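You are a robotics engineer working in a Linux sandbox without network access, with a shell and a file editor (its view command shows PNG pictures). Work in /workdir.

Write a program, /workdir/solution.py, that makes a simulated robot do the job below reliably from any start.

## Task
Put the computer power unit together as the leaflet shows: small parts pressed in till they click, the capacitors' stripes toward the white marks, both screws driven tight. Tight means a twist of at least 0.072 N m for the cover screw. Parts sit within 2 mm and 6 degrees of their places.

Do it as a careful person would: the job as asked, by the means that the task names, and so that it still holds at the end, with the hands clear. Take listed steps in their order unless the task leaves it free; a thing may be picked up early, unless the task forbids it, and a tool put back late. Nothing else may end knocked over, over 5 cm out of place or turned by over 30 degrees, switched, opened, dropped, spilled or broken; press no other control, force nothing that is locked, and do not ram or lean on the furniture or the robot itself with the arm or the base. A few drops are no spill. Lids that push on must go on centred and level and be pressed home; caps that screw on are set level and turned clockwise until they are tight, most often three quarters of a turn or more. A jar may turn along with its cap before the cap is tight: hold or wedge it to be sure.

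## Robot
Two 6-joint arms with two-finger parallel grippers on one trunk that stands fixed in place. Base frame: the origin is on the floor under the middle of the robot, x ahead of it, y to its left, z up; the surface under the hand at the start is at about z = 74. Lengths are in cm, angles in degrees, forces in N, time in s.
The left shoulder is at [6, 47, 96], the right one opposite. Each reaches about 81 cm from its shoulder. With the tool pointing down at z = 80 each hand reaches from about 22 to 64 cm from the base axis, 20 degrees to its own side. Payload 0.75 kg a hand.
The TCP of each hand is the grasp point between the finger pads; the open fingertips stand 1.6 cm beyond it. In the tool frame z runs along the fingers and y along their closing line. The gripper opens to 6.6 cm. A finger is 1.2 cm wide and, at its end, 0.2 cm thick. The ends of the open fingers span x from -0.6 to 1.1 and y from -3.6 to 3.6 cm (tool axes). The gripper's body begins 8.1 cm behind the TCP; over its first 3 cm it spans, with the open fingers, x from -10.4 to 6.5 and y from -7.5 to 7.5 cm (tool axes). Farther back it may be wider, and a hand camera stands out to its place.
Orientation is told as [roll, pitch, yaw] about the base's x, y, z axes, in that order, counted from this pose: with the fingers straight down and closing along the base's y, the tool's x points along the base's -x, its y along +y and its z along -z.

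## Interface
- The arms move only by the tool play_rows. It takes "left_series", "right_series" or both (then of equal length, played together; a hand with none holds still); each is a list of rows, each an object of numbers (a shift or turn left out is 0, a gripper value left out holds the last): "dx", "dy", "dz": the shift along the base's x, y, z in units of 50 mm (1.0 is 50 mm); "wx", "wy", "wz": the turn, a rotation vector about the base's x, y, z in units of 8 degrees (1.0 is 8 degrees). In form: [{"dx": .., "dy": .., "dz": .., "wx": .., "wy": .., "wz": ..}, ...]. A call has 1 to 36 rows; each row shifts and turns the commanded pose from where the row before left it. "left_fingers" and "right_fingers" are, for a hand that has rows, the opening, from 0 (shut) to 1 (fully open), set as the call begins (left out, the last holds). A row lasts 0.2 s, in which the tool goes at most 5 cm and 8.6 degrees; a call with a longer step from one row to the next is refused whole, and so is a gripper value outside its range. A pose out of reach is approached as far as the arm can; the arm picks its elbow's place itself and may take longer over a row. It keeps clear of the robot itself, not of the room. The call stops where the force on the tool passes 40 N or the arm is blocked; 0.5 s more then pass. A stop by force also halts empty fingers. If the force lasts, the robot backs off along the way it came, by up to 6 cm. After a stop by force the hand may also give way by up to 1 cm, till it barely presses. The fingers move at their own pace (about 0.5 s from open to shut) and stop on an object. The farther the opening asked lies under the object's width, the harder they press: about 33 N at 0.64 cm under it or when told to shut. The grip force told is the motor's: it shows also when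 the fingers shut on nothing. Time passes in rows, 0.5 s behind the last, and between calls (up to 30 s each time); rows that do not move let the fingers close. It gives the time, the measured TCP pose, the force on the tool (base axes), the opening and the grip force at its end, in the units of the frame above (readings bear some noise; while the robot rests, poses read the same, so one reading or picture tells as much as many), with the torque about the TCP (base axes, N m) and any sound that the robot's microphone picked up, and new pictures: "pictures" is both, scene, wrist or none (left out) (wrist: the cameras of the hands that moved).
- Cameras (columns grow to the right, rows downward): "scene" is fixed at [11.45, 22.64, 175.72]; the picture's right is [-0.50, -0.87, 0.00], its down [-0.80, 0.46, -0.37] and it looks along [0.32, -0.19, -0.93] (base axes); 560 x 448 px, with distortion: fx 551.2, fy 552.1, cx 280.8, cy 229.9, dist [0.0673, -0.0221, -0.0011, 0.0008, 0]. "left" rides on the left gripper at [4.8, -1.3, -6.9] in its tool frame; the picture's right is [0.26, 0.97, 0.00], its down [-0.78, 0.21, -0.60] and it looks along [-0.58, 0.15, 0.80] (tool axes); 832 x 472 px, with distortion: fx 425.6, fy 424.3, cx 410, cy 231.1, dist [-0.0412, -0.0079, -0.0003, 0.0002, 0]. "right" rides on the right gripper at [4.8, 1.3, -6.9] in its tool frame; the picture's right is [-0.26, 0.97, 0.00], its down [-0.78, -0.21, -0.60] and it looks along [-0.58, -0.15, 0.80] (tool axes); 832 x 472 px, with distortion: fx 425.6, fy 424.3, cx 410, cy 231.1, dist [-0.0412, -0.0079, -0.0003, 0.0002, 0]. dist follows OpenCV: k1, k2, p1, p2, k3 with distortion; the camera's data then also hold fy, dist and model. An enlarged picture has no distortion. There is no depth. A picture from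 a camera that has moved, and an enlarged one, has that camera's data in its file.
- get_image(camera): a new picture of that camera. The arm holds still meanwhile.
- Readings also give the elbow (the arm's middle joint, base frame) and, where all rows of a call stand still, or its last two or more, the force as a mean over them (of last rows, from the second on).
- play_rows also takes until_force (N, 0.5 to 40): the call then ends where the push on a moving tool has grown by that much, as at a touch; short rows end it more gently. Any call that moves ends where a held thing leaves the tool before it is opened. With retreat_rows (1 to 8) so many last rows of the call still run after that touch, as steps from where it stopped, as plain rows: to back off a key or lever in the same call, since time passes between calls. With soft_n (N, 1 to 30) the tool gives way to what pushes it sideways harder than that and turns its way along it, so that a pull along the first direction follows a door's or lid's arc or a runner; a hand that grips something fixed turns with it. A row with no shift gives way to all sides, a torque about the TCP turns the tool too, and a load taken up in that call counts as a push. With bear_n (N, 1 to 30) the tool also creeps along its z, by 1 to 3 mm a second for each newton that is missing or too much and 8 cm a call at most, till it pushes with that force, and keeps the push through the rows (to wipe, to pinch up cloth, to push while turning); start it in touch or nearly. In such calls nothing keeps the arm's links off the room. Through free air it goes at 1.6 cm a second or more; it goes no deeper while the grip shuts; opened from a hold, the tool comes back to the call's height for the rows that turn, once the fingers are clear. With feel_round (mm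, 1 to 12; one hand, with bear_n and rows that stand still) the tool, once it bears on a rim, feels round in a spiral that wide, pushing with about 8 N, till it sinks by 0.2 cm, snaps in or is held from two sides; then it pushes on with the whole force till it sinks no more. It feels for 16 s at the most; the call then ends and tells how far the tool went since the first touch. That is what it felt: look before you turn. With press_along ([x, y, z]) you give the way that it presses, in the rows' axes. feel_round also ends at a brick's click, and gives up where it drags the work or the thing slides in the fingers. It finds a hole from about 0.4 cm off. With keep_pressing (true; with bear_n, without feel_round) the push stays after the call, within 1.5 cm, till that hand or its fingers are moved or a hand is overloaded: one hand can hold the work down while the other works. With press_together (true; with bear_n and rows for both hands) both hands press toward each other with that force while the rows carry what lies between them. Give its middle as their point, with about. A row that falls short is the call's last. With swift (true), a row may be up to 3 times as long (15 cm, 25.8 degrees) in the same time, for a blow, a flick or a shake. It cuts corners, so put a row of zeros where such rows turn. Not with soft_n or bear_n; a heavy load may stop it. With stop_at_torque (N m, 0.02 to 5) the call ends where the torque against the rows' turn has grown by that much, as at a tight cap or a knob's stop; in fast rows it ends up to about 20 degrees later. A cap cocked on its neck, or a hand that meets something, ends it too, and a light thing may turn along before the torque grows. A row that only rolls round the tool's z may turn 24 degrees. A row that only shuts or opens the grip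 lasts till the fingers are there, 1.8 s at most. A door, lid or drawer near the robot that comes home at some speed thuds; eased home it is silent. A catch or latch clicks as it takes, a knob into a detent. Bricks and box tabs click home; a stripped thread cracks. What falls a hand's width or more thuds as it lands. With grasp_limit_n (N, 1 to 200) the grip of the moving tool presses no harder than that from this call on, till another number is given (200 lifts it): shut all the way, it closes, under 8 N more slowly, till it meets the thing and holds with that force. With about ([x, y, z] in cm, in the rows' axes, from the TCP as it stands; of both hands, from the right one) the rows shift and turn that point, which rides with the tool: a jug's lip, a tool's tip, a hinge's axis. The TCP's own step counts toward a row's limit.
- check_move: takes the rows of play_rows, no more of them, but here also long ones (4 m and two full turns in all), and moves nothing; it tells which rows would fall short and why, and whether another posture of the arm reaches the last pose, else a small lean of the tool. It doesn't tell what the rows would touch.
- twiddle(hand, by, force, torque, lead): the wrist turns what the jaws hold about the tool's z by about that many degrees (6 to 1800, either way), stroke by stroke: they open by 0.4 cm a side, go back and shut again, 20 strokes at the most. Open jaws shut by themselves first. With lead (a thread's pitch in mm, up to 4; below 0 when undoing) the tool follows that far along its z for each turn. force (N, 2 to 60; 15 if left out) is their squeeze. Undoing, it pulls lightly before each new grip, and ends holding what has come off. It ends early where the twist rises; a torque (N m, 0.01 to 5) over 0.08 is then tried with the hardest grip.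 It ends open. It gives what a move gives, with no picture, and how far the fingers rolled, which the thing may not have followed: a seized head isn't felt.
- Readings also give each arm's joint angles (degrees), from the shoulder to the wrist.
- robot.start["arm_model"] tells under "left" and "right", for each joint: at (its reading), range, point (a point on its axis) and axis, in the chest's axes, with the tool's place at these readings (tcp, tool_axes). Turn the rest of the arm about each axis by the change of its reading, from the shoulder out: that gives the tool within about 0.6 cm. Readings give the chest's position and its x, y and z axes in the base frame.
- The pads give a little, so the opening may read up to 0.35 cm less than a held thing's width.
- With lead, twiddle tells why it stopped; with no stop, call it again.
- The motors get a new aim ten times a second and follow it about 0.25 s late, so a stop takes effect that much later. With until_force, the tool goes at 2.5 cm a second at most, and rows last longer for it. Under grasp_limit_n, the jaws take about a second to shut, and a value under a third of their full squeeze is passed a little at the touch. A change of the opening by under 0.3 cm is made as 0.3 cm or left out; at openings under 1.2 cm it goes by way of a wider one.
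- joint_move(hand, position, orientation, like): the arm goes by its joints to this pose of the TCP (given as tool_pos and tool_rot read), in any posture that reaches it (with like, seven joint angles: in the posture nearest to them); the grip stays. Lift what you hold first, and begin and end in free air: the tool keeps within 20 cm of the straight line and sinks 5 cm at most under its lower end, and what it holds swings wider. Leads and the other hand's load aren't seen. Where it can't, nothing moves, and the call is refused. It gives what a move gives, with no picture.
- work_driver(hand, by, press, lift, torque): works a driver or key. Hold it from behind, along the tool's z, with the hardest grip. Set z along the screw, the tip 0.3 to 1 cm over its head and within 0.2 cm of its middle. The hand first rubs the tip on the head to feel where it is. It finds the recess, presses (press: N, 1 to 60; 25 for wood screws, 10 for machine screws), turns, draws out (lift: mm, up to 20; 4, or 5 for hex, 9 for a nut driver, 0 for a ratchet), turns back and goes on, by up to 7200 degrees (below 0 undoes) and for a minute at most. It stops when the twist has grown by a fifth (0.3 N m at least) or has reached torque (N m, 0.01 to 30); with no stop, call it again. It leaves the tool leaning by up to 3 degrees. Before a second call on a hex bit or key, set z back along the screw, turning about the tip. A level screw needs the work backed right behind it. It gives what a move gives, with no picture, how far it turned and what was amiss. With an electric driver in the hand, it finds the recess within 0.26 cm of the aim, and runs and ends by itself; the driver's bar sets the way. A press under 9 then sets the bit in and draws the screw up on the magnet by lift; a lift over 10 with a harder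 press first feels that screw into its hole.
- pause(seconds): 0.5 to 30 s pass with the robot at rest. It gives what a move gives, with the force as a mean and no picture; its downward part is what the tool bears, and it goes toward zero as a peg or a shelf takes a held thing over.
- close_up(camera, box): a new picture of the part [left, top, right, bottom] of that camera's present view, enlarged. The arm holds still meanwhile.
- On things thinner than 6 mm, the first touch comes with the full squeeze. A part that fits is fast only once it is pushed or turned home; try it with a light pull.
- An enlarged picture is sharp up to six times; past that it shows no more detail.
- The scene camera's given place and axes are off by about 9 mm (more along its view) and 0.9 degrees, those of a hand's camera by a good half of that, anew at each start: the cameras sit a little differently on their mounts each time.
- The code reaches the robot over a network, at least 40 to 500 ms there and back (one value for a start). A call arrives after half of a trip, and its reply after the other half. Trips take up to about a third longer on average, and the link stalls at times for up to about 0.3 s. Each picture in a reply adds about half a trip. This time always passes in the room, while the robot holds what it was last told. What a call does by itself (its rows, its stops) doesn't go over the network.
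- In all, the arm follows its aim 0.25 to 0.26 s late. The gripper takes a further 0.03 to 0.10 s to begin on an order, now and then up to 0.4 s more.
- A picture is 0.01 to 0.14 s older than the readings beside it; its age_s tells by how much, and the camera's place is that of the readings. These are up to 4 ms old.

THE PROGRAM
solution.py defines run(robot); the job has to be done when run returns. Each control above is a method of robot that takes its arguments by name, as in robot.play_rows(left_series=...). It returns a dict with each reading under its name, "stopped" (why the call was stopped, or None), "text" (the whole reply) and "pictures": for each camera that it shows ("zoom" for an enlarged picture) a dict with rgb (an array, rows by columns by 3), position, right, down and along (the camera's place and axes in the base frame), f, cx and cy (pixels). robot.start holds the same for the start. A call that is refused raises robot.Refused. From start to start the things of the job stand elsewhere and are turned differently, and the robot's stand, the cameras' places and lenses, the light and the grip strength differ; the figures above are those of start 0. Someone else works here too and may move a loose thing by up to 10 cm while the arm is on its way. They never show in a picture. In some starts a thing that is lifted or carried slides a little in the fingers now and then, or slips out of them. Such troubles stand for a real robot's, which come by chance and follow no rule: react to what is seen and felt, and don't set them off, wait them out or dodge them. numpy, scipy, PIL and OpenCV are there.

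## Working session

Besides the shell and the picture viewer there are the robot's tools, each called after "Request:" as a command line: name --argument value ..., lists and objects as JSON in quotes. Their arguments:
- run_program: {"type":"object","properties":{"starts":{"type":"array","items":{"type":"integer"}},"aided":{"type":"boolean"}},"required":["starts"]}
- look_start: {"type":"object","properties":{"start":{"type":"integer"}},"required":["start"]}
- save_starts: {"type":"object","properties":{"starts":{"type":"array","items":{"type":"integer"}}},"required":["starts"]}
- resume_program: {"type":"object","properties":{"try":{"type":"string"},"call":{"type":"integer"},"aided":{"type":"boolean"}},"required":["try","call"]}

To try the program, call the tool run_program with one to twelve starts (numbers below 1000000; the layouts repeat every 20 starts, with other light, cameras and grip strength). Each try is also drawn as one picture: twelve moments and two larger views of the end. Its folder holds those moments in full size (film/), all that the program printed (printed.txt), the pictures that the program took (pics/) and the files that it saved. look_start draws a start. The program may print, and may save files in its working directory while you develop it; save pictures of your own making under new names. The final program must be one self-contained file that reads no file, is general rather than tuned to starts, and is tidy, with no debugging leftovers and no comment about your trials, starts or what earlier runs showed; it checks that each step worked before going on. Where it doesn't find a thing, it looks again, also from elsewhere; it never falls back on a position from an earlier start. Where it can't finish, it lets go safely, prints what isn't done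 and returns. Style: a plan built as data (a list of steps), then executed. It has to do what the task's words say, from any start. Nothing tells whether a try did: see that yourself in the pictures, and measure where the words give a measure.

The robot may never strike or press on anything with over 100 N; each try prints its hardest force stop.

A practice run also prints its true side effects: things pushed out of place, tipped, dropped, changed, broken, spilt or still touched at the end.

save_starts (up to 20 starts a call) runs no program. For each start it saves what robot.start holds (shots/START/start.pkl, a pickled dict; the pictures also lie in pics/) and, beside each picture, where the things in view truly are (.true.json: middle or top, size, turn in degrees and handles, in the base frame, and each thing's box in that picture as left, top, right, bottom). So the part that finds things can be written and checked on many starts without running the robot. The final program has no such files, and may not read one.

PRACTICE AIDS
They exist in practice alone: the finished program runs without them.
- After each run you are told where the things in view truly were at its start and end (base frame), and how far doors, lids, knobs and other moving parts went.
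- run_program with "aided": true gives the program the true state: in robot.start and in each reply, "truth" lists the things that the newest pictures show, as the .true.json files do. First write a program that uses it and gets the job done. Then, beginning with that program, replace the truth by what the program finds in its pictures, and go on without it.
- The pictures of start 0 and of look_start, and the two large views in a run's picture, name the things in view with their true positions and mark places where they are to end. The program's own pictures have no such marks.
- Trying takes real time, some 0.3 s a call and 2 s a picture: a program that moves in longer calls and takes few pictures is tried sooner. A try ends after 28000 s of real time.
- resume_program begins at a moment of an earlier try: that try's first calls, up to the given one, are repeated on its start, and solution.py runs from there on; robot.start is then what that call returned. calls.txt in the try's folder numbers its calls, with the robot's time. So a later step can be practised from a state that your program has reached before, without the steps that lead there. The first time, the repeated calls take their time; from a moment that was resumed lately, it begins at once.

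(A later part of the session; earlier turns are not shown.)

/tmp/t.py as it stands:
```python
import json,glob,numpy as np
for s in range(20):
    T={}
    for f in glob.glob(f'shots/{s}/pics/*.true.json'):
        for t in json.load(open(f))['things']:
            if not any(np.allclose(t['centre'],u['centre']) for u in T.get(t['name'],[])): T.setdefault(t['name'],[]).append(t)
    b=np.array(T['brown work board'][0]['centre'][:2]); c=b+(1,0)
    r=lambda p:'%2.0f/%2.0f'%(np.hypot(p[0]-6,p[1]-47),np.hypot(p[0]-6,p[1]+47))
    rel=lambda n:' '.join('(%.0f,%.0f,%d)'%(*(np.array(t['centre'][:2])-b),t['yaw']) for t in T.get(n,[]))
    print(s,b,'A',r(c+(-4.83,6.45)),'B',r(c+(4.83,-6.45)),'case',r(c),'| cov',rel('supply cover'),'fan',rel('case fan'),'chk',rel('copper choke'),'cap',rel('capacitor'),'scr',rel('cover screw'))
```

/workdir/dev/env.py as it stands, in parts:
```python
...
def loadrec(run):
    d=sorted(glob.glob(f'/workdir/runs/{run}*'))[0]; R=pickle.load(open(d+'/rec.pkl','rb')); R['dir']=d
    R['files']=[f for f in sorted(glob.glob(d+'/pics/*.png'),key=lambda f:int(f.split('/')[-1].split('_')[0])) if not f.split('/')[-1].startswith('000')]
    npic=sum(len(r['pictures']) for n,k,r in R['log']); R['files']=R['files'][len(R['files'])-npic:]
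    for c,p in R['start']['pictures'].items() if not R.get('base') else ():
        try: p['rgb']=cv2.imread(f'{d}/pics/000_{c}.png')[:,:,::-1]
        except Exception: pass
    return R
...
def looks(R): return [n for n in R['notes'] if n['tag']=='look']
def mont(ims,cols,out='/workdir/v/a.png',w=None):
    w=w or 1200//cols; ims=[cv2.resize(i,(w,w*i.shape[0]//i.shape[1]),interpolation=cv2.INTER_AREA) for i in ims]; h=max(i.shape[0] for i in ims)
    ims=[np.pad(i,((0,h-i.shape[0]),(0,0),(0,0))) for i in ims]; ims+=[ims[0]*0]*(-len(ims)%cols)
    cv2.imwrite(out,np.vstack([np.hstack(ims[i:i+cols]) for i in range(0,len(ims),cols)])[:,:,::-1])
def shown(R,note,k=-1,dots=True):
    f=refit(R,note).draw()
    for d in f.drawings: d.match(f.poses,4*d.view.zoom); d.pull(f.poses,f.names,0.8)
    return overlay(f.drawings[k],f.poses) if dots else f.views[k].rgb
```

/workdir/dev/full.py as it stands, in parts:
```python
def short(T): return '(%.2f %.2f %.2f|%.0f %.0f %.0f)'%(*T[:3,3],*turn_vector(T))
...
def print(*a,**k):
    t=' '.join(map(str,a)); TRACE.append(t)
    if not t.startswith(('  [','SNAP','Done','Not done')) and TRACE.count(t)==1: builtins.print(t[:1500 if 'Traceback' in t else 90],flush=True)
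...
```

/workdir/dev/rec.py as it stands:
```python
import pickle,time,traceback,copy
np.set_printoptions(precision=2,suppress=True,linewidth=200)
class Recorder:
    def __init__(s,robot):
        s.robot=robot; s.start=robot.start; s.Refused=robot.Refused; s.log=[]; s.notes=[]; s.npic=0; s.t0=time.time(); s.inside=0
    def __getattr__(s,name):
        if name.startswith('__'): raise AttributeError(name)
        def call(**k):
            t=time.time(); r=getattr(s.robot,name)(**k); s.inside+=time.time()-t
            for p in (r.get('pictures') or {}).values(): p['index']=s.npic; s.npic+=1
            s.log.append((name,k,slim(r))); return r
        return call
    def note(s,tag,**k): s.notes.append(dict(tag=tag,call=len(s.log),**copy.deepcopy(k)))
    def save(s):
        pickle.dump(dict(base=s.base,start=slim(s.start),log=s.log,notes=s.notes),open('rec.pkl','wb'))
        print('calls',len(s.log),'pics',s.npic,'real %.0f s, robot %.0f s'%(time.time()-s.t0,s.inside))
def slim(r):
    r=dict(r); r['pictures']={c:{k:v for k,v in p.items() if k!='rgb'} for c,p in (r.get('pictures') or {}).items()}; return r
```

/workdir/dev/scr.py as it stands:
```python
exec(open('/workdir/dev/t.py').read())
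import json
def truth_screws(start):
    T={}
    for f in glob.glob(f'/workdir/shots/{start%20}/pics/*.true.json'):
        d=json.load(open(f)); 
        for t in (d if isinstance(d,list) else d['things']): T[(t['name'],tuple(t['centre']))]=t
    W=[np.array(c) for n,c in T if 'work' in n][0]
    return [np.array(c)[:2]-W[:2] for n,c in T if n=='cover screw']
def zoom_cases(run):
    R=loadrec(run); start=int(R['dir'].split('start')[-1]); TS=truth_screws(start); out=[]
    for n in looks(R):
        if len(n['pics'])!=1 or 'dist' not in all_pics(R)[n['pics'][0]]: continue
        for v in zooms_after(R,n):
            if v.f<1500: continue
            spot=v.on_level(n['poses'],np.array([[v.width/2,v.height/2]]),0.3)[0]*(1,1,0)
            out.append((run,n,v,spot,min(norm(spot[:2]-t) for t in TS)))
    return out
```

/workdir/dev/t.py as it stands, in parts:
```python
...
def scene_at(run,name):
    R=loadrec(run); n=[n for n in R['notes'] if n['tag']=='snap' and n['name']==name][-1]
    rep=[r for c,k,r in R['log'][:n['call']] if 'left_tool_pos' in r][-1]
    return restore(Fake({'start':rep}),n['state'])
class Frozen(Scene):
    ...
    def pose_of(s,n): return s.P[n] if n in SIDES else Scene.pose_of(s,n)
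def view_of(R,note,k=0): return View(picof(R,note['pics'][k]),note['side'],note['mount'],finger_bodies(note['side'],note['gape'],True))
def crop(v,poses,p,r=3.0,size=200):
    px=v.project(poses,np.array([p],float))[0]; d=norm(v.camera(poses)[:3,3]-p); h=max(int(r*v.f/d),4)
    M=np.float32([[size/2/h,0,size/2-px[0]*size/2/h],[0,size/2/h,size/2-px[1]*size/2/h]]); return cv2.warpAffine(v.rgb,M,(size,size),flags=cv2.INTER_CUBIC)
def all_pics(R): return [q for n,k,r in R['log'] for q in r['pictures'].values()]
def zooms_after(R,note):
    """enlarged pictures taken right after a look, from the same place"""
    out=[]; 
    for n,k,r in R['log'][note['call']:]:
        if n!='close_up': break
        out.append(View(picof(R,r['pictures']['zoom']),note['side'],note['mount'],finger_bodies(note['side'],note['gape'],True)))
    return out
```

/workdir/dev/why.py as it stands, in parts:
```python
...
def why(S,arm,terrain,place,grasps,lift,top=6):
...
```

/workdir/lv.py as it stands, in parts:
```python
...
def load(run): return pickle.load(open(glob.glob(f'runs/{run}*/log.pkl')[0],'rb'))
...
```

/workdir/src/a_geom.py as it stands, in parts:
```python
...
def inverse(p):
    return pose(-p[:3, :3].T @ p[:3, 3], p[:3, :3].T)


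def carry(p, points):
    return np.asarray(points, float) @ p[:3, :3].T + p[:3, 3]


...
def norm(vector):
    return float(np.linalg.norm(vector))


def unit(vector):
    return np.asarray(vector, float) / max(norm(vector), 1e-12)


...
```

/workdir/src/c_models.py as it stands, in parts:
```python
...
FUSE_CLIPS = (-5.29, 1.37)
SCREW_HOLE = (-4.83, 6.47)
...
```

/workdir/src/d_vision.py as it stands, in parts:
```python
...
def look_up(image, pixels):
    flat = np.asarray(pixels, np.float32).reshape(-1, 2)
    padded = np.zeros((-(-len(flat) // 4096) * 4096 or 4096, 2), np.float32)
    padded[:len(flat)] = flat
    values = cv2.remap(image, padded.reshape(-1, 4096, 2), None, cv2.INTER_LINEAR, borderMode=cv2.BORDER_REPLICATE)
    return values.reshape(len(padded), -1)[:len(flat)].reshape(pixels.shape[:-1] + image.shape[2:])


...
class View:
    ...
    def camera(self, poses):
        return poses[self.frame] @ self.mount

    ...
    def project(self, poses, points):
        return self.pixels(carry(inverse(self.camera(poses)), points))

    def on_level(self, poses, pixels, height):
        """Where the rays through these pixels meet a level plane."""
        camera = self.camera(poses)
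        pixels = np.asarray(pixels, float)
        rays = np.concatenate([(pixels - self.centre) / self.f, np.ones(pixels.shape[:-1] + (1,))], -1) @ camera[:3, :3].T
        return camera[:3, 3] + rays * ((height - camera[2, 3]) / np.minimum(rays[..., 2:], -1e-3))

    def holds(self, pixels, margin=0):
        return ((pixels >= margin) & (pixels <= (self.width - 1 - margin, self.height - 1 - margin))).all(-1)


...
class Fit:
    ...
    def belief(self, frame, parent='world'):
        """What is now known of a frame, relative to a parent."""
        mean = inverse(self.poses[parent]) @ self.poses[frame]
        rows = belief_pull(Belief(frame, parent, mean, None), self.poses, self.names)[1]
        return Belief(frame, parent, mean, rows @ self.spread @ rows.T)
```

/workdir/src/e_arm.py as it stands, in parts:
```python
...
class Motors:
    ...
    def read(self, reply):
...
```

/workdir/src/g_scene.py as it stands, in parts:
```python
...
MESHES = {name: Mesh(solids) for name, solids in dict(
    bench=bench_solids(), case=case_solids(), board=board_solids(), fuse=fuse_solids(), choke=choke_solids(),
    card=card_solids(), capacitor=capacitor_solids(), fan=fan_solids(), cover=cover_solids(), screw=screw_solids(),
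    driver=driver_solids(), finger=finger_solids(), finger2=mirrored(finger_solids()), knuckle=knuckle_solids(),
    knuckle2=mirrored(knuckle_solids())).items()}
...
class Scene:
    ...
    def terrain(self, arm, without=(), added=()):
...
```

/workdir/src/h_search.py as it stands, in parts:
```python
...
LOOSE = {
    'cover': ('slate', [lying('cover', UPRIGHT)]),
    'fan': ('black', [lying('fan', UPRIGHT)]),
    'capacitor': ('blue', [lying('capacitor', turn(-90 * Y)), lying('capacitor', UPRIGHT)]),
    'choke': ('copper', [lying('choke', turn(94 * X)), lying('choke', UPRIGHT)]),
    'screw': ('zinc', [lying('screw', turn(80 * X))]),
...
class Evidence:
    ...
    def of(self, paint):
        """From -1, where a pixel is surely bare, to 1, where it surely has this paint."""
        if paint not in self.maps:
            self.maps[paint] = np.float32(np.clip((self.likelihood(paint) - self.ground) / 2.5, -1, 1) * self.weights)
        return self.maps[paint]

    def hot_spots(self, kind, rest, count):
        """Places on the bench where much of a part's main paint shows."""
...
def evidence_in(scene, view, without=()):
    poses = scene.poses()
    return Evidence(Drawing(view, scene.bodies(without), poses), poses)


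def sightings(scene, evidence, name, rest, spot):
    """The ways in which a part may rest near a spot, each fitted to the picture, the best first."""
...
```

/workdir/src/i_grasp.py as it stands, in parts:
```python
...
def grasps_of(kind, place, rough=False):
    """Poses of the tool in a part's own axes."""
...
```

View /workdir/v/a.png

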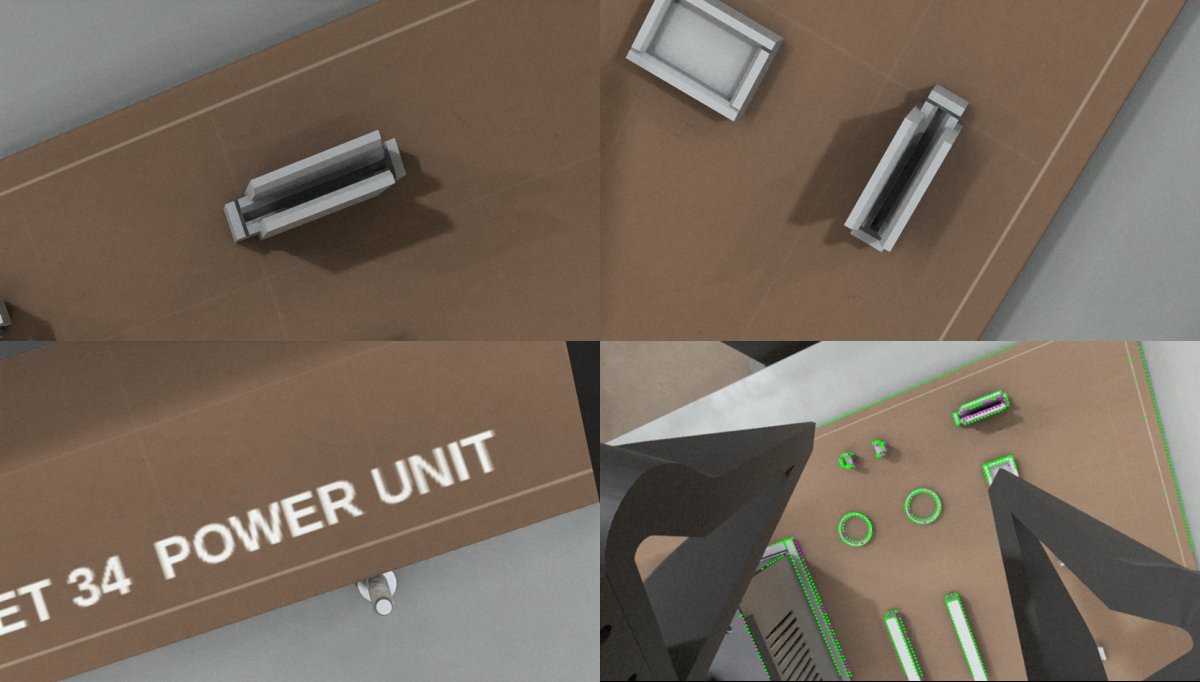

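```bash
cd /workdir && export OMP_NUM_THREADS=1 OPENBLAS_NUM_THREADS=1 && cat > /tmp/a.py <<'E'
exec(open('/workdir/dev/t.py').read())
R=loadrec('037_start5')
ims=[]
for i in (321,323,324,326,328,330):
    n=[n for n in looks(R) if i in n['pics']][0]; ims.append(shown(R,n,0,i in(324,321)))
mont(ims,3,w=440)
E
rm -f v/a.png; python3 /tmp/a.py; sed -n '/SNAP s3/,$p' runs/037_start2/trace.txt | cut -c1-130 | head -62 | tail -56
```

```text
  [179 t288] look lwz reg 0.81/935 fuse 0.84/140 (-12.40 17.14 1.04|0 -0 -0) pic 53
  [180 t290] trim left [ 0.05  0.1  -0.31 -0.01 -0.17  0.12]
  [181 t290] look lz reg 0.78/440 fuse 0.80/83 (-12.40 17.15 1.05|-0 -0 -0) pic 54
  [182 t292] trim left [-0.03 -0.02 -0.04 -0.52  0.21  0.28]
  [184 t296] trim left [-0.02  0.04 -0.03 -0.47 -0.09  0.38]
  [187 t300] look lz reg 0.75/354 fuse 0.62/78 (-12.31 17.09 3.94|-1 -0 -1) pic 55
  [187 t300] picked fuse opening 0.50
  [188 t305] travel left (-4.14 1.58 6.27|-126 -127 -2) q [ 60  45  67  -4  69 -28] cpu 0.2
  [190 t305] look lwz reg 0.74/2057 fuse 0.60/90 (-5.17 1.99 5.03|-0 -1 0) pic 57
  [191 t308] trim left [-0.03  0.08  0.1   0.13 -0.05  0.11]
  [192 t308] look lz reg 0.75/873 fuse 0.72/53 (-5.29 2.00 3.06|0 -0 0) pic 58
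  [198 t317] trim left [ 0.03  0.02 -0.02  0.14 -0.18  0.19]
  [199 t319] lower left [-0.08  0.01 -0.54  0.03  0.04  0.38] F [-1.7  3.9  8. ]
  [200 t319] look lz reg 0.76/828 fuse 0.78/51 (-5.28 2.09 2.69|-0 -0 -0) pic 59
  [203 t323] trim left [-0.05  0.01 -0.08 -0.07  0.13  0.25]
  [204 t323] look lz reg 0.75/884 fuse 0.71/55 (-5.30 2.07 3.26|0 -0 -0) pic 60
  [204 t323] trim left [-0.02  0.03 -0.07 -0.39  0.29  0.03]
  [205 t326] lower left [-0.09  0.11 -0.65 -0.33  0.28  0.07] F [-4.4  7.7  7.2]
  [206 t326] look lz reg 0.76/843 fuse 0.80/55 (-5.29 2.02 2.75|1 -0 -0) pic 61
  [208 t329] trim left [ 0.02  0.02 -0.1  -0.07 -0.08 -0.02]
  [209 t329] look lz reg 0.75/839 fuse 0.75/55 (-5.29 2.08 3.25|0 0 -0) pic 62
  [211 t332] trim left [ 0.02 -0.03 -0.05 -0.3   0.19 -0.1 ]
  [212 t335] lower left [-0.05  0.11 -0.67  0.1   0.33  0.36] F [-6.  10.2  5.4]
  [213 t335] look lz reg 0.73/808 fuse 0.76/51 (-5.23 1.95 2.80|0 -0 -0) pic 63
  [214 t336] trim left [ 0.08 -0.02 -0.14  0.15  0.04  0.1 ]
  [215 t336] look lz reg 0.74/905 fuse 0.69/53 (-5.50 2.05 3.37|-1 0 -0) pic 64
  [218 t341] trim left [ 0.03  0.02 -0.16  0.57  0.34  0.15]
  [219 t343] lower left [-0.23  0.17 -0.77  0.95  0.85  0.02] F [-3.1  5.9  8.7]
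  [220 t343] look lz reg 0.74/827 fuse 0.68/54 (-5.20 1.90 2.91|-2 -1 -0) pic 65
  [225 t350] trim left [ 0.06 -0.01 -0.23  0.04 -0.29  0.16]
  [226 t350] look lz reg 0.76/845 fuse 0.72/53 (-5.40 2.22 3.44|1 1 -1) pic 66
  [228 t354] trim left [ 0.05 -0.01  0.03 -0.86 -0.21  0.26]
  [229 t356] lower left [-0.07  0.14 -0.67 -0.58 -0.01  0.03] F [-8.1 11.4  8.5]
  [230 t356] look lz reg 0.76/764 fuse 0.76/54 (-5.31 2.06 2.79|-0 0 -0) pic 67
  [232 t359] trim left [-0.08 -0.   -0.22  0.21 -0.07  0.58]
  [233 t359] look lz reg 0.74/805 fuse 0.67/57 (-5.26 1.98 3.43|-1 0 -1) pic 68
  [237 t365] trim left [-0.    0.02 -0.18  0.52 -0.04 -0.14]
  [238 t367] lower left [-0.05  0.05 -0.68  0.54 -0.1   0.63] F [-3.5  5.  12.1]
  [239 t367] look lz reg 0.75/780 fuse 0.70/52 (-5.31 2.00 2.86|-1 0 -1) pic 69
Setback: the fuse does not go in.
Setback: there is no place to put the fuse down.
Setback: there is no place to put the fuse down.
Setback: there is no place to put the fuse down.
Setback: there is no place to put the fuse down.
Setback: there is no place to put the fuse down.
Setback: there is no place to put the fuse down.
Setback: there is no place to put the fuse down.
Setback: there is no place to put the fuse down.
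Setback: there is no place to put the fuse down.
Setback: there is no place to put the fuse down.
Setback: there is no place to put the fuse down.
Setback: there is no place to put the fuse down.
Setback: there is no place to put the fuse down.
Setback: there is no place to put the fuse down.
Setback: there is no place to put the fuse down.
Could not press in the fuse: there is no place to put the fuse down.
```

View /workdir/v/a.png

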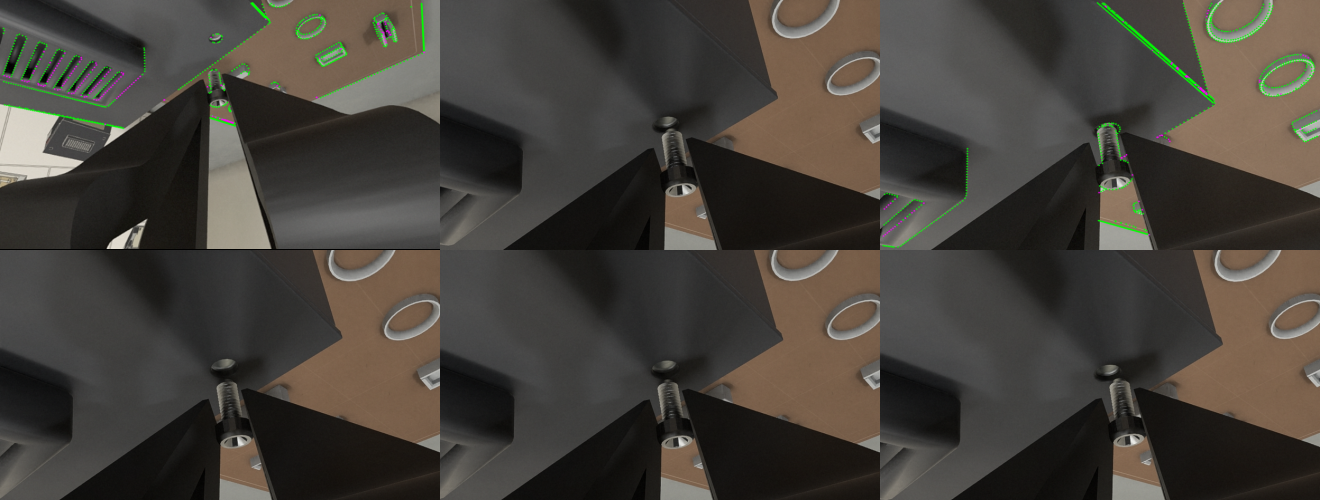

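```bash
cd /workdir && export OMP_NUM_THREADS=1 OPENBLAS_NUM_THREADS=1 && cat > /tmp/a.py <<'E'
exec(open('/workdir/dev/t.py').read())
R=loadrec('037_start5')
ims=[]
for i in (323,324,326,328):
    n=[n for n in looks(R) if i in n['pics']][0]; P=n['poses']; v=view_of(R,n); tip=P['screw 2'][:3,3]
    im=crop(v,P,tip+0.3*Z,1.1,300); ims.append(np.uint8(255*(im/255.)**0.6))
    print(i,'ray',unit(tip-v.camera(P)[:3,3]),'inhand',short(inverse(P['right'])@P['screw 2']),'cover',short(inverse(P['case'])@P['cover']),'tip/cover',carry(inverse(P['cover']),tip))
for i in (317,318,319,321,322):
    n=[n for n in looks(R) if i in n['pics']][0]; P=n['poses']
    print(i,'inhand',short(inverse(P['right'])@P['screw 2']),short(P['screw 2']),short(P['right']))
R=loadrec('037_start2')
for i in (58,59,61,69):
    n=[n for n in looks(R) if i in n['pics']][0]; P=n['poses']; v=view_of(R,n); tip=P['fuse'][:3,3]
    im=crop(v,P,tip,2.2,300); ims.append(np.uint8(255*(im/255.)**0.8))
    print(i,'ray',unit(tip-v.camera(P)[:3,3]),'inhand',short(inverse(P['left'])@P['fuse']),'board',short(inverse(P['case'])@P['board']),'tip/board',carry(inverse(P['board']),tip),short(P['left']))
print(FUSE_CLIPS,SCREW_HOLE)
mont(ims,4)
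E
rm -f v/a.png; python3 /tmp/a.py; grep -n "def cover_solids" -A22 src/c_models.py
```

```text
145:def cover_solids():
146-    solids = placed(box((-7.19, 7.19), (-7.81, 7.81), (-0.150, 0), 'slate') + twice(dot(*SCREW_HOLE, 0.01, 0.3, 'hole')), (0, 0, 7.76))
147-    side = box((7.09, 7.21), (-7.5, 7.5), (0, 7.700), 'slate')
148-    side += patch([(7.250, -5.03, 1.45), (7.250, 5.03, 1.45), (7.250, 5.03, 6.48), (7.250, -5.03, 6.48)], 'label')
149-    for y in np.linspace(-3.26, 3.26, 12):
150-        solids += sheet_at((-1.46, 1.46), (y - 0.130, y + 0.130), 9.260, 'black')
151-    return solids + twice(side) + rounded_box((-2.08, 2.08), (-4.16, 4.16), (7.600, 9.250), 0.150, 'slate')
152-
153-
154-def screw_solids():
155-    return lathe([(0, 0), (0.19, 0), (0.23, 0.06), (0.23, 1.18), (0.44, 1.18), (0.44, 1.46), (0.34, 1.56), (0, 1.56)], 'zinc')
156-
157-
158-def driver_solids():
159-    solids = lathe([(0, 0), (0.12, 0), (0.28, 0.42), (0.28, 1.57)], 'black', sides=16)
160-    solids += lathe([(0.28, 1.56), (0.28, 10.400)], 'steel', sides=16)
161-    solids += lathe([(0, 10.31), (0.9, 10.31), (1.3, 10.85), (1.2, 12.76)], 'orange')
162-    solids += lathe([(1.25, 12.76), (1.38, 13.27), (1.62, 15.14), (1.62, 18.84)], 'black')
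163-    return solids + lathe([(1.64, 18.84), (1.65, 19.2), (1.56, 19.92), (0.93, 20.4), (0, 20.55)], 'orange')
164-
165-
166-def finger_solids():
167-    """The finger on the tool's +y side, with its tip on the plane y = 0."""Traceback (most recent call last):
  File "/tmp/a.py", line 7, in <module>
    print(i,'ray',unit(tip-v.camera(P)[:3,3]),'inhand',short(inverse(P['right'])@P['screw 2']),'cover',short(inverse(P['case'])@P['cover']),'tip/cover',carry(inverse(P['cover']),tip))
                                                       ^^^^^
NameError: name 'short' is not defined
```

View /workdir/v/a.png

```text
The path /workdir/v/a.png does not exist. Please provide a valid path.
```

```bash
cd /workdir && export OMP_NUM_THREADS=1 OPENBLAS_NUM_THREADS=1 && echo "def short(T): return '(%.2f %.2f %.2f|%.0f %.0f %.0f)'%(*T[:3,3],*turn_vector(T))" >> dev/t.py; rm -f v/a.png; python3 /tmp/a.py
```

```text
323 ray [ 0.51  0.64 -0.57] inhand (0.69 0.02 2.33|-109 -110 31) cover (-0.02 -0.00 0.70|0 -0 0) tip/cover [-4.85  6.5   8.07]
324 ray [ 0.51  0.64 -0.57] inhand (0.69 0.02 2.31|-109 -110 30) cover (-0.02 0.00 0.70|0 -0 0) tip/cover [-4.82  6.4   7.79]
326 ray [ 0.5   0.65 -0.57] inhand (0.74 0.03 2.24|-109 -110 31) cover (-0.02 0.01 0.70|0 -0 0) tip/cover [-4.55  6.7   8.01]
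328 ray [ 0.51  0.65 -0.57] inhand (0.77 0.03 2.20|-109 -110 31) cover (-0.02 0.01 0.69|0 -0 0) tip/cover [-4.61  6.63  8.04]
317 inhand (-2.35 -0.12 5.24|-109 -111 30) (7.03 -27.05 0.18|74 8 9) (7.53 -28.99 5.57|-89 -110 -37)
318 inhand (-0.10 0.09 3.18|-110 -111 30) (7.02 -27.06 0.19|74 8 9) (7.38 -29.19 2.53|-90 -109 -36)
319 inhand (0.61 -0.00 2.47|-110 -111 30) (6.86 -27.05 2.82|75 8 9) (7.30 -29.18 4.14|-90 -109 -36)
321 inhand (0.65 0.01 2.40|-109 -110 31) (-3.79 5.74 10.90|1 1 150) (-4.10 5.16 13.29|-76 132 21)
322 inhand (0.66 0.02 2.37|-109 -110 31) (-3.78 6.52 8.94|-1 1 150) (-4.12 5.95 11.31|-77 130 21)
58 ray [ 0.18 -0.44 -0.88] inhand (0.37 -0.00 1.09|127 127 2) board (-0.01 0.72 1.06|0 -0 -0) tip/board [-5.27  1.28  2.01] (-4.30 1.53 4.21|-126 -127 -2)
59 ray [ 0.18 -0.44 -0.88] inhand (0.38 -0.01 1.06|126 126 2) board (-0.02 0.70 1.06|0 -0 -0) tip/board [-5.26  1.38  1.63] (-4.30 1.62 3.79|-127 -126 -2)
61 ray [ 0.18 -0.43 -0.88] inhand (0.40 -0.01 1.02|127 126 1) board (-0.03 0.69 1.07|-0 0 -0) tip/board [-5.26  1.3   1.68] (-4.30 1.52 3.80|-127 -126 -3)
69 ray [ 0.16 -0.46 -0.87] inhand (0.45 -0.03 0.95|127 126 1) board (-0.06 0.67 1.09|-1 1 -1) tip/board [-5.28  1.25  1.73] (-4.27 1.51 3.85|-129 -125 0)
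(-5.29, 1.37) (-4.83, 6.47)
```

View /workdir/v/a.png

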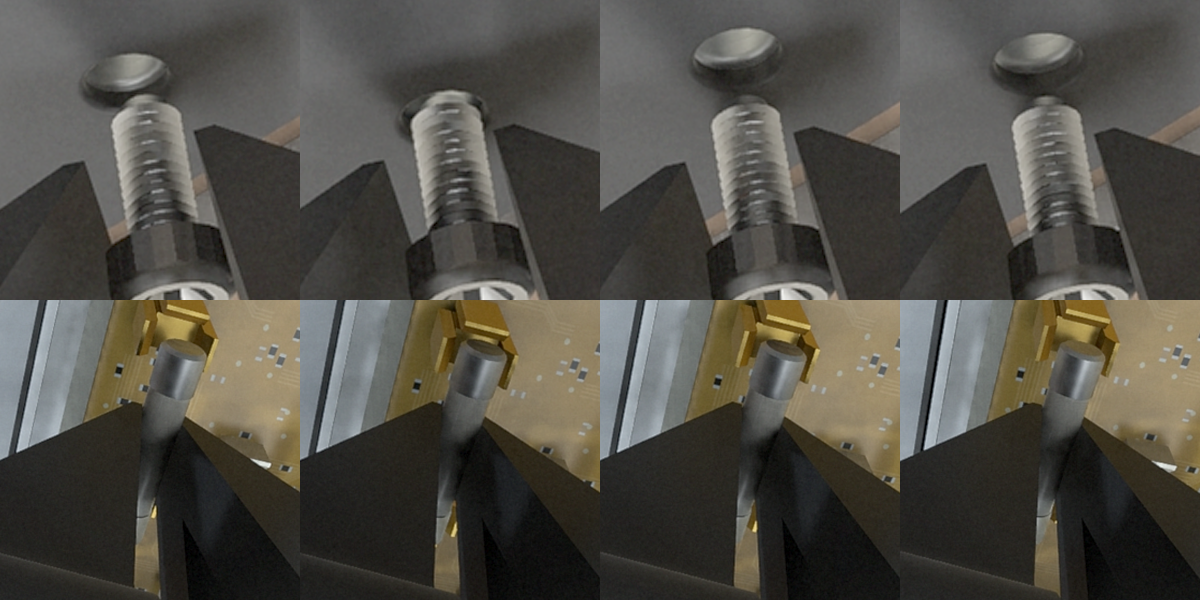

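```bash
cd /workdir && export OMP_NUM_THREADS=1 OPENBLAS_NUM_THREADS=1 && cat > /tmp/a.py <<'E'
exec(open('/workdir/dev/t.py').read())
ims=[]
for run in ('037_start5','037_start15','037_start2','037_start9'):
    R=loadrec(run); got=0
    for n in looks(R):
        for name in ('screw 1','screw 2'):
            if n['parents'].get(name)!='world' or n['support'].get(name,(0,0))[0]<0.76 or got>=2: continue
            v=view_of(R,n,-1); P=n['poses']; mid=carry(P[name],MESHES['screw'].middle)
            ray=mid-v.camera(P)[:3,3]
            if v.f<800 or norm(ray)>16 or len(n['pics'])<2: continue
            # plane through the axis, facing the camera
            a=P[name][:3,2]; b=unit(np.cross(a,ray)); 
            g=P[name][:3,3]+np.arange(-0.4,2.0,0.008)[::-1,None,None]*a+np.arange(-0.6,0.6,0.008)[None,:,None]*b
            im=look_up(v.rgb,v.project(P,g)); im=np.ascontiguousarray(np.uint8(255*(im/255.)**0.7))
            pr=[(0,0),(0.19,0),(0.23,0.06),(0.23,1.18),(0.44,1.18),(0.44,1.46),(0.34,1.56),(0,1.56)]
            for s in (1,-1): cv2.polylines(im,[np.int32([((0.6+s*r)/0.008,(2.0-z)/0.008) for r,z in pr])],False,(0,255,0),1)
            cv2.putText(im,'%d'%math.degrees(math.acos(unit(ray)@a)),(2,14),0,0.5,(255,255,0)); ims.append(im); got+=1
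            print(run,short(P[name]),norm(ray))
mont(ims,8,w=165)
E
rm -f v/a.png; python3 /tmp/a.py
```

```text
037_start5 (-11.09 9.85 0.16|66 -47 -62) 13.055198493645943
037_start5 (-11.09 9.85 0.16|66 -48 -62) 15.56300787314752
037_start15 (-10.64 32.25 0.17|18 102 127) 10.924918421993752
037_start2 (8.43 -32.52 0.22|77 -5 -6) 11.867147567358712
```

View /workdir/v/a.png

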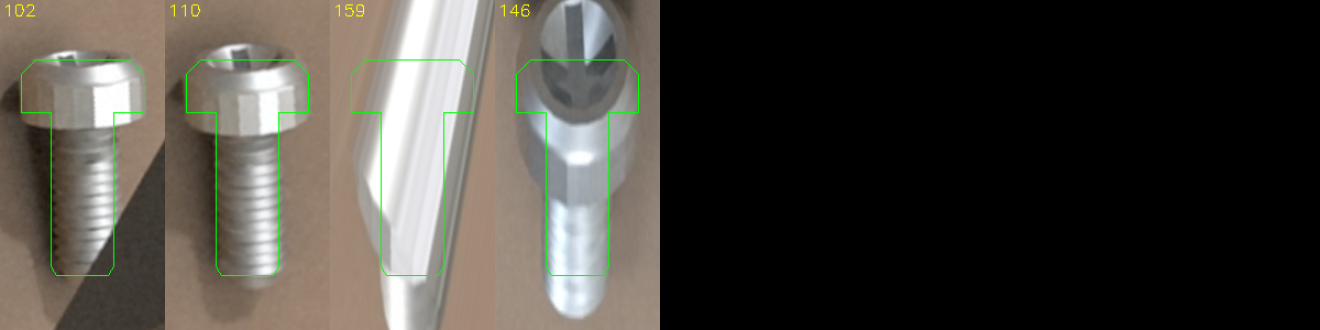

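```bash
cd /workdir && export OMP_NUM_THREADS=1 OPENBLAS_NUM_THREADS=1 && sed -n '/SNAP s12/,$p' runs/037_start15/trace.txt | cut -c1-150 | tail -22; grep -n "PLAY.*False" runs/037_start15/trace.txt | cut -c1-220; cat > /tmp/a.py <<'E'
exec(open('/workdir/dev/why.py').read())
exec(open('/workdir/dev/t.py').read().split('\n',1)[1])
S=scene_at('037_start15','s13')
for n,b in S.beliefs.items(): print(n,b.parent,short(b.mean))
S=scene_at('037_start4','s1')
for n,b in S.beliefs.items(): print(n,b.parent,short(b.mean))
p=S.pose_of('screw 2')
for a in S.arms.values(): why(S,a,S.terrain(a),p,grasps_of('screw',p)+grasps_of('screw',p,True),3.0,3)
E
python3 /tmp/a.py; tail -12 runs/037_start4/trace.txt | cut -c1-150 | head -4;  grep -n "spotted\|FETCH" runs/037_start4/trace.txt | cut -c1-120
```

```text
  [923 t1813] look lz reg 0.66/532 screw 2 0.84/38 (-11.85 32.23 0.29|17 103 128) pic 260
  [924 t1815] trim left [ 0.01 -0.04  0.08 -0.1  -1.03 -0.08]
  [925 t1817] trim left [ 0.01 -0.02 -0.11  0.09 -0.    0.06]
  [928 t1822] look lz reg 0.59/321 screw 2 0.87/57 (-11.85 32.38 3.19|18 103 127) pic 261
  [928 t1822] picked screw 2 opening 0.78
  [931 t1836] travel left (5.34 -5.46 12.56|142 -83 31) q [ 50  57  37   4  62 168] cpu 0.3
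  [933 t1836] look lwz reg 0.66/518 screw 2 0.83/41 (5.08 -6.37 10.28|1 -0 30) pic 263
  [936 t1842] trim left [-0.05  0.02  0.06 -0.3   0.53 -0.02]
  [937 t1842] look lz reg 0.85/190 screw 2 0.79/24 (4.98 -6.44 8.82|1 -0 30) pic 264
  [941 t1848] trim left [-0.02 -0.01  0.09 -0.75  0.33 -0.56]
  [943 t1851] trim left [ 0.02 -0.09 -0.04 -0.22  0.01 -0.02]
  [944 t1851] look lz reg 0.85/196 screw 2 0.85/23 (4.96 -6.33 8.76|1 0 30) pic 265
  [946 t1854] trim left [-0.03 -0.03  0.04 -0.13 -0.09 -0.5 ]
  [947 t1857] lower left [-0.02  0.05 -0.15 -0.39  0.18  1.02] F [-7.   6.4  2.2]
  [948 t1857] look lz reg 0.86/206 screw 2 0.85/22 (4.90 -6.40 8.11|1 -0 29) pic 266
  [952 t1862] look lwz reg 0.64/811 screw 2 0.86/39 (4.86 -6.46 7.42|0 1 30) pic 268
  [952 t1862] sits_right True (4.78 -6.45 6.77|-0 -0 30)
SNAP s13 call 952
Done: set the second screw in its hole.
Could not run the second screw down: no hand can turn the screw 2.
Not done: run the second screw down; drive the first screw tight; drive the second screw tight; put the driver back.
calls 954 pics 269 real 2388 s, robot 1889 s
338:  [609 t1094] PLAY left False: stops so far: 1, the hardest at 40 N | stopped in row 4 (left hand): the force on the tool passed its limit at 40 N (the readings are from after the stop); the commanded pose is now the
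case world (1.00 -0.03 -0.07|-0 -0 -0)
board case (-0.04 0.63 1.10|0 -0 1)
fuse board (-5.27 1.31 1.27|3 1 -0)
card board (-3.43 -0.98 0.20|-0 0 0)
driver world (-9.04 -30.99 0.01|1 2 -0)
fan case (-2.12 -6.02 0.25|-1 -0 -0)
capacitor 1 board (4.25 -0.84 0.03|0 2 4)
choke board (-0.52 2.96 0.04|-2 0 180)
cover case (0.03 0.05 0.75|0 1 -0)
screw 1 cover (-4.83 6.47 6.58|0 -0 -0)
screw 2 cover (4.78 -6.45 6.77|-0 -0 30)
capacitor 2 board (4.25 2.64 0.02|-0 2 1)
case world (0.99 -0.00 0.00|-0 -0 -0)
board world (5.98 17.12 1.35|0 -0 -0)
fuse world (-11.51 16.99 1.10|0 -0 -0)
card world (-11.52 26.49 0.30|0 0 -1)
driver world (-9.09 -31.11 0.05|-0 2 0)
fan world (10.46 36.64 -0.01|0 0 25)
capacitor 1 world (13.01 -5.11 1.06|-70 -66 -72)
choke world (-10.95 11.59 0.71|57 -90 -86)
capacitor 2 world (0.74 33.39 1.11|-86 -56 -87)
screw 1 world (-13.82 -1.18 0.24|44 82 101)
screw 2 world (-2.37 -24.26 0.23|79 -19 -22)
cover world (4.17 -20.49 0.03|0 0 -12)
   l lean 54 z( 0.33 -0.74) cam   86 w1.4 strain inf 1.6 room -7.93 at tool[ 0.8  -1.19  1.6   0.  ] world[ -4.05 -25.62  -0.03] fore -0.6
   l lean 55 z( 0.29 -0.77) cam   70 w1.3 strain inf 1.8 room -8.04 at tool[ 0.8  -1.14  1.6   0.  ] world[ -3.96 -25.45  -0.14] fore -1.1
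   l lean 55 z( 0.40 -0.72) cam   78 w1.4 strain inf 1.9 room -8.06 at tool[ 0.8  -1.19  1.6   0.  ] world[ -3.99 -25.6   -0.16] fore 6.6
   r lean  0 z(-0.00 -0.00) cam   87 w1.2 strain 0.0 0.0 room -7.50 at tool[-0.2   0.93  1.6   0.  ] world[ -2.04 -25.68   0.39] fore -1.2
   r lean  0 z(-0.00 -0.00) cam   87 w1.2 strain 0.0 0.0 room -7.50 at tool[-0.2   0.93  1.6   0.  ] world[ -2.05 -25.98   0.39] fore -1.2
   r lean  0 z(-0.00 -0.00) cam  -85 w1.3 strain 0.0 0.0 room -7.50 at tool[-0.2   0.98  1.6   0.  ] world[ -4.01 -24.74   0.39] fore -1.3
  [100 t197] travel right (-3.60 -23.88 19.07|54 -148 12) q [ 41  35  63  -1 105   1] cpu 0.1
  [101 t197] look rw reg 0.84/188 pic 42
Setback: no hand can take the screw 2.
  [103 t202] travel right (-3.66 -23.89 18.75|54 -148 11) q [ 41  35  64  -1 105   1] cpu 0.1
1:  [12 t20] spotted fan (10.57 36.71 -0.03|0 0 25)
2:  [13 t20] spotted capacitor 1 (13.00 -5.09 1.10|-70 -66 -72)
3:  [14 t20] spotted choke (-10.92 11.62 0.75|57 -90 -86)
8:  [23 t44] spotted capacitor 2 (0.74 33.39 1.11|-86 -56 -87)
13:  [31 t60] spotted screw 1 (-14.06 -1.40 0.23|44 83 100)
14:  [33 t60] spotted screw 2 (-2.37 -24.32 0.23|80 -19 -22)
15:  [45 t88] spotted cover (4.25 -20.48 0.02|0 -0 -12)
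```

```bash
cd /workdir && export OMP_NUM_THREADS=1 OPENBLAS_NUM_THREADS=1 && cat > /tmp/a.py <<'E'
exec(open('/workdir/dev/scr.py').read())
R=loadrec('037_start1'); TS=truth_screws(1); print(TS); ims=[]
for n in looks(R)[:34]:
    v=view_of(R,n); S=Frozen(n); P=n['poses']
    if 'dist' not in all_pics(R)[n['pics'][0]]: continue
    vis=[t for t in TS if v.holds(v.project(P,np.array([[*t,0.3]])),5)[0]]
    if not vis: continue
    ev=evidence_in(S,v); rest=LOOSE['screw'][1][0]; hs=ev.hot_spots('screw',rest,4)
    for t in vis:
        px=v.project(P,np.array([[*t,0.3]]))[0].astype(int)
        if not ev.bare[px[1],px[0]]: continue
        near=[h for h in hs if norm(h[:2]-t)<1]
        b=sightings(S,ev,'screw 9',rest,np.r_[t,0])[0]
        zs=[np.round(z.on_level(P,np.array([[416,236.]]),0.3)[0][:2],1) for z in zooms_after(R,n)]
        print(n['call'],t,'hot',len(near),len(hs),'hunch %.2f %.2f %.2f %.0f'%b[:4],'dist %.0f'%norm(v.camera(P)[:3,3]-(*t,0)),zs)
        ims.append(crop(v,P,np.r_[t,0.3],2.0,100))
        for z in zooms_after(R,n):
            if norm(z.on_level(P,np.array([[416,236.]]),0.3)[0][:2]-t)<1.5:
                b=sightings(S,evidence_in(S,z),'screw 9',rest,np.r_[t,0])[0]; print('    zoom %.2f %.2f %.2f %.0f'%b[:4]); ims.append(crop(z,P,np.r_[t,0.3],2.0,100))
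mont(ims,12)
E
rm -f v/a.png; python3 /tmp/a.py
```

```text
[array([-8.7, 15.8]), array([14.5,  5.7])]
11 [-8.7 15.8] hot 0 4 hunch 0.88 0.97 0.86 25 dist 45 [array([ 4.7, 43. ]), array([ 0.2, 43.1]), array([ 7.1, 41. ])]
11 [14.5  5.7] hot 0 4 hunch 0.46 0.89 0.78 10 dist 51 [array([ 4.7, 43. ]), array([ 0.2, 43.1]), array([ 7.1, 41. ])]
27 [-8.7 15.8] hot 1 4 hunch 0.77 1.21 0.68 14 dist 32 [array([-6.8, 14. ]), array([14.8,  5. ])]
27 [14.5  5.7] hot 2 4 hunch 0.87 0.94 0.66 19 dist 28 [array([-6.8, 14. ]), array([14.8,  5. ])]
    zoom 0.87 0.95 0.74 41
```

View /workdir/v/a.png

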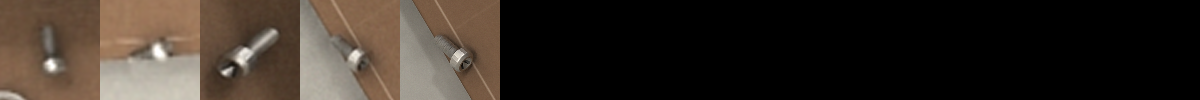

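```bash
cd /workdir && export OMP_NUM_THREADS=1 OPENBLAS_NUM_THREADS=1 && head -50 runs/037_start1/trace.txt | cut -c1-110 | grep -v travel | head -34; cat > /tmp/a.py <<'E'
exec(open('/workdir/dev/scr.py').read())
R=loadrec('037_start1'); TS=truth_screws(1); ims=[]
L=looks(R)
for n in L[:40]:
    v=view_of(R,n); P=n['poses']
    for t in TS:
        if v.holds(v.project(P,np.array([[*t,0.3]])),5)[0]:
            im=np.ascontiguousarray(crop(v,P,np.r_[t,0.3],4.0,100)); cv2.putText(im,'%d %d'%(n['call'],t[0]),(1,10),0,0.4,(255,255,0)); ims.append(im)
mont(ims[:48],12)
E
rm -f v/a.png; python3 /tmp/a.py
```

```text
  [17 t27] look lw reg 0.79/208 pic 8
  [19 t27] spotted capacitor 1 (6.95 26.56 1.10|3 -90 2)
  [20 t27] spotted choke (11.39 34.33 0.76|92 -23 -21)
  [23 t36] look lw reg 0.78/478 pic 12
  [27 t45] look lw reg 0.87/534 pic 14
  [28 t45] spotted screw 1 (-9.41 15.71 0.22|56 66 82)
  [29 t45] spotted screw 2 (14.86 5.02 0.23|20 -103 -125)
  [32 t51] look lw reg 0.83/760 pic 17
  [33 t51] spotted capacitor 2 (-1.49 -15.93 1.11|-90 -55 -88)
  [49 t82] look rw reg 0.84/840 pic 25
  [54 t90] look rw reg 0.87/494 pic 27
  [57 t95] look rw reg 0.82/265 pic 28
  [60 t99] look rw reg 0.87/328 pic 29
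SNAP s0 call 62
Done: look the bench over.
  [65 t114] look lw reg 0.81/871 pic 31
  [66 t114] spotted fan (3.39 37.20 -0.01|-0 0 173)
  [69 t119] look lw reg 0.83/632 pic 33
  [72 t123] look lw reg 0.82/611 pic 34
  [75 t129] look lw reg 0.78/460 pic 35
  [78 t132] look lw reg 0.78/633 pic 36
  [81 t135] look lw reg 0.87/327 pic 37
  [84 t141] look lw reg 0.82/585 pic 38
  [87 t147] look lw reg 0.81/550 pic 39
  [90 t150] look lw reg 0.82/517 pic 40
  [94 t154] look lw reg 0.82/596 pic 41
  [98 t160] look lw reg 0.89/233 pic 42
  [101 t163] look lw reg 0.81/321 pic 43
  [104 t167] look lw reg 0.71/343 pic 44
```

View /workdir/v/a.png

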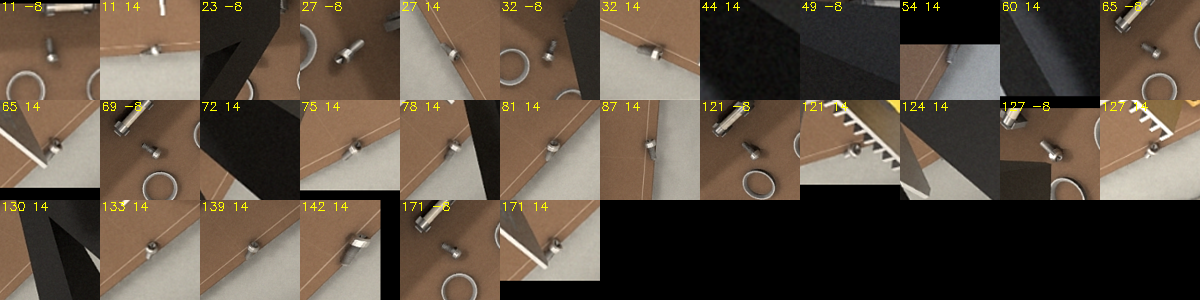

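```bash
cd /workdir && export OMP_NUM_THREADS=1 OPENBLAS_NUM_THREADS=1 && cat >> dev/scr.py <<'E'
def truth_at(start,word):
    T={}
    for f in glob.glob(f'/workdir/shots/{start%20}/pics/*.true.json'):
        d=json.load(open(f)); 
        for t in (d if isinstance(d,list) else d['things']): T[(t['name'],tuple(t['centre']))]=t
    W=[np.array(c) for n,c in T if 'work' in n][0]
    return [(np.array(c)-(*W[:2],75.2),t['yaw']) for (n,c),t in T.items() if word in n]
E
cat > /tmp/a.py <<'E'
exec(open('/workdir/dev/scr.py').read())
R=loadrec('037_start1'); (t,yaw),=truth_at(1,'supply cover'); print(t,yaw); ims=[]
for n in looks(R)[:26]:
    v=view_of(R,n); S=Frozen(n); P=n['poses']
    if not v.holds(v.project(P,t[None]),5)[0]: continue
    ev=evidence_in(S,v); rest=LOOSE['cover'][1][0]; hs=ev.hot_spots('cover',rest,2)
    b=sightings(S,ev,'cover',rest,t*(1,1,0))[0]
    print(n['call'],np.round(hs,0).tolist(),'%.2f %.1f %.2f %.0f'%b[:4],short(b.belief.mean),len(zooms_after(R,n)))
    for z in zooms_after(R,n):
        if z.f<1500: b=sightings(S,evidence_in(S,z),'cover',rest,t*(1,1,0))[0]; print('    zoom %.2f %.2f %.2f %.0f'%b[:4],short(b.belief.mean))
    ims+=[v.rgb,np.uint8(np.dstack([127+127*ev.of('slate')]*3))]
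print(MESHES['cover'].radius)
mont(ims[:8],4)
E
rm -f v/a.png; python3 /tmp/a.py
```

```text
[  6.1 -26.7   4.6] -81.0
11 [[2.0, 39.0, 0.0]] 0.00 0.0 0.00 0 (-3.77 -36.57 0.00|0 0 -16) 3
    zoom 0.00 0.00 0.00 0 (-3.77 -36.57 0.00|0 0 -16)
44 [[6.0, -27.0, 0.0]] 0.86 230.8 0.86 344 (6.11 -26.69 0.01|0 -0 9) 1
    zoom -0.36 66.58 0.07 190 (-4.04 -16.25 0.00|-0 0 114)
54 [[10.0, -23.0, 0.0]] 0.55 43.4 0.42 122 (6.18 -26.54 -0.01|-0 0 103) 0
57 [] -0.83 23.7 0.09 113 (-0.70 -18.40 -0.00|0 0 44) 0
60 [[5.0, -25.0, 0.0]] 0.93 113.1 0.82 396 (6.10 -26.73 -0.01|-0 -0 -171) 1
    zoom -0.85 2.68 0.27 77 (14.64 -36.10 -0.00|-0 0 68)
84 [] 0.21 3.3 0.79 14 (11.06 -28.90 -0.00|-0 0 127) 0
90 [[3.0, -24.0, 0.0]] 0.61 46.6 0.38 116 (1.92 -30.70 -0.00|-0 0 67) 0
104 [[9.0, -24.0, 0.0], [-5.0, -23.0, 0.0]] 0.81 121.2 0.56 434 (6.13 -26.77 0.02|-0 0 9) 0
114 [] -0.12 36.9 0.16 118 (-3.50 -16.00 0.00|0 -0 -180) 0
11.387317506770417
```

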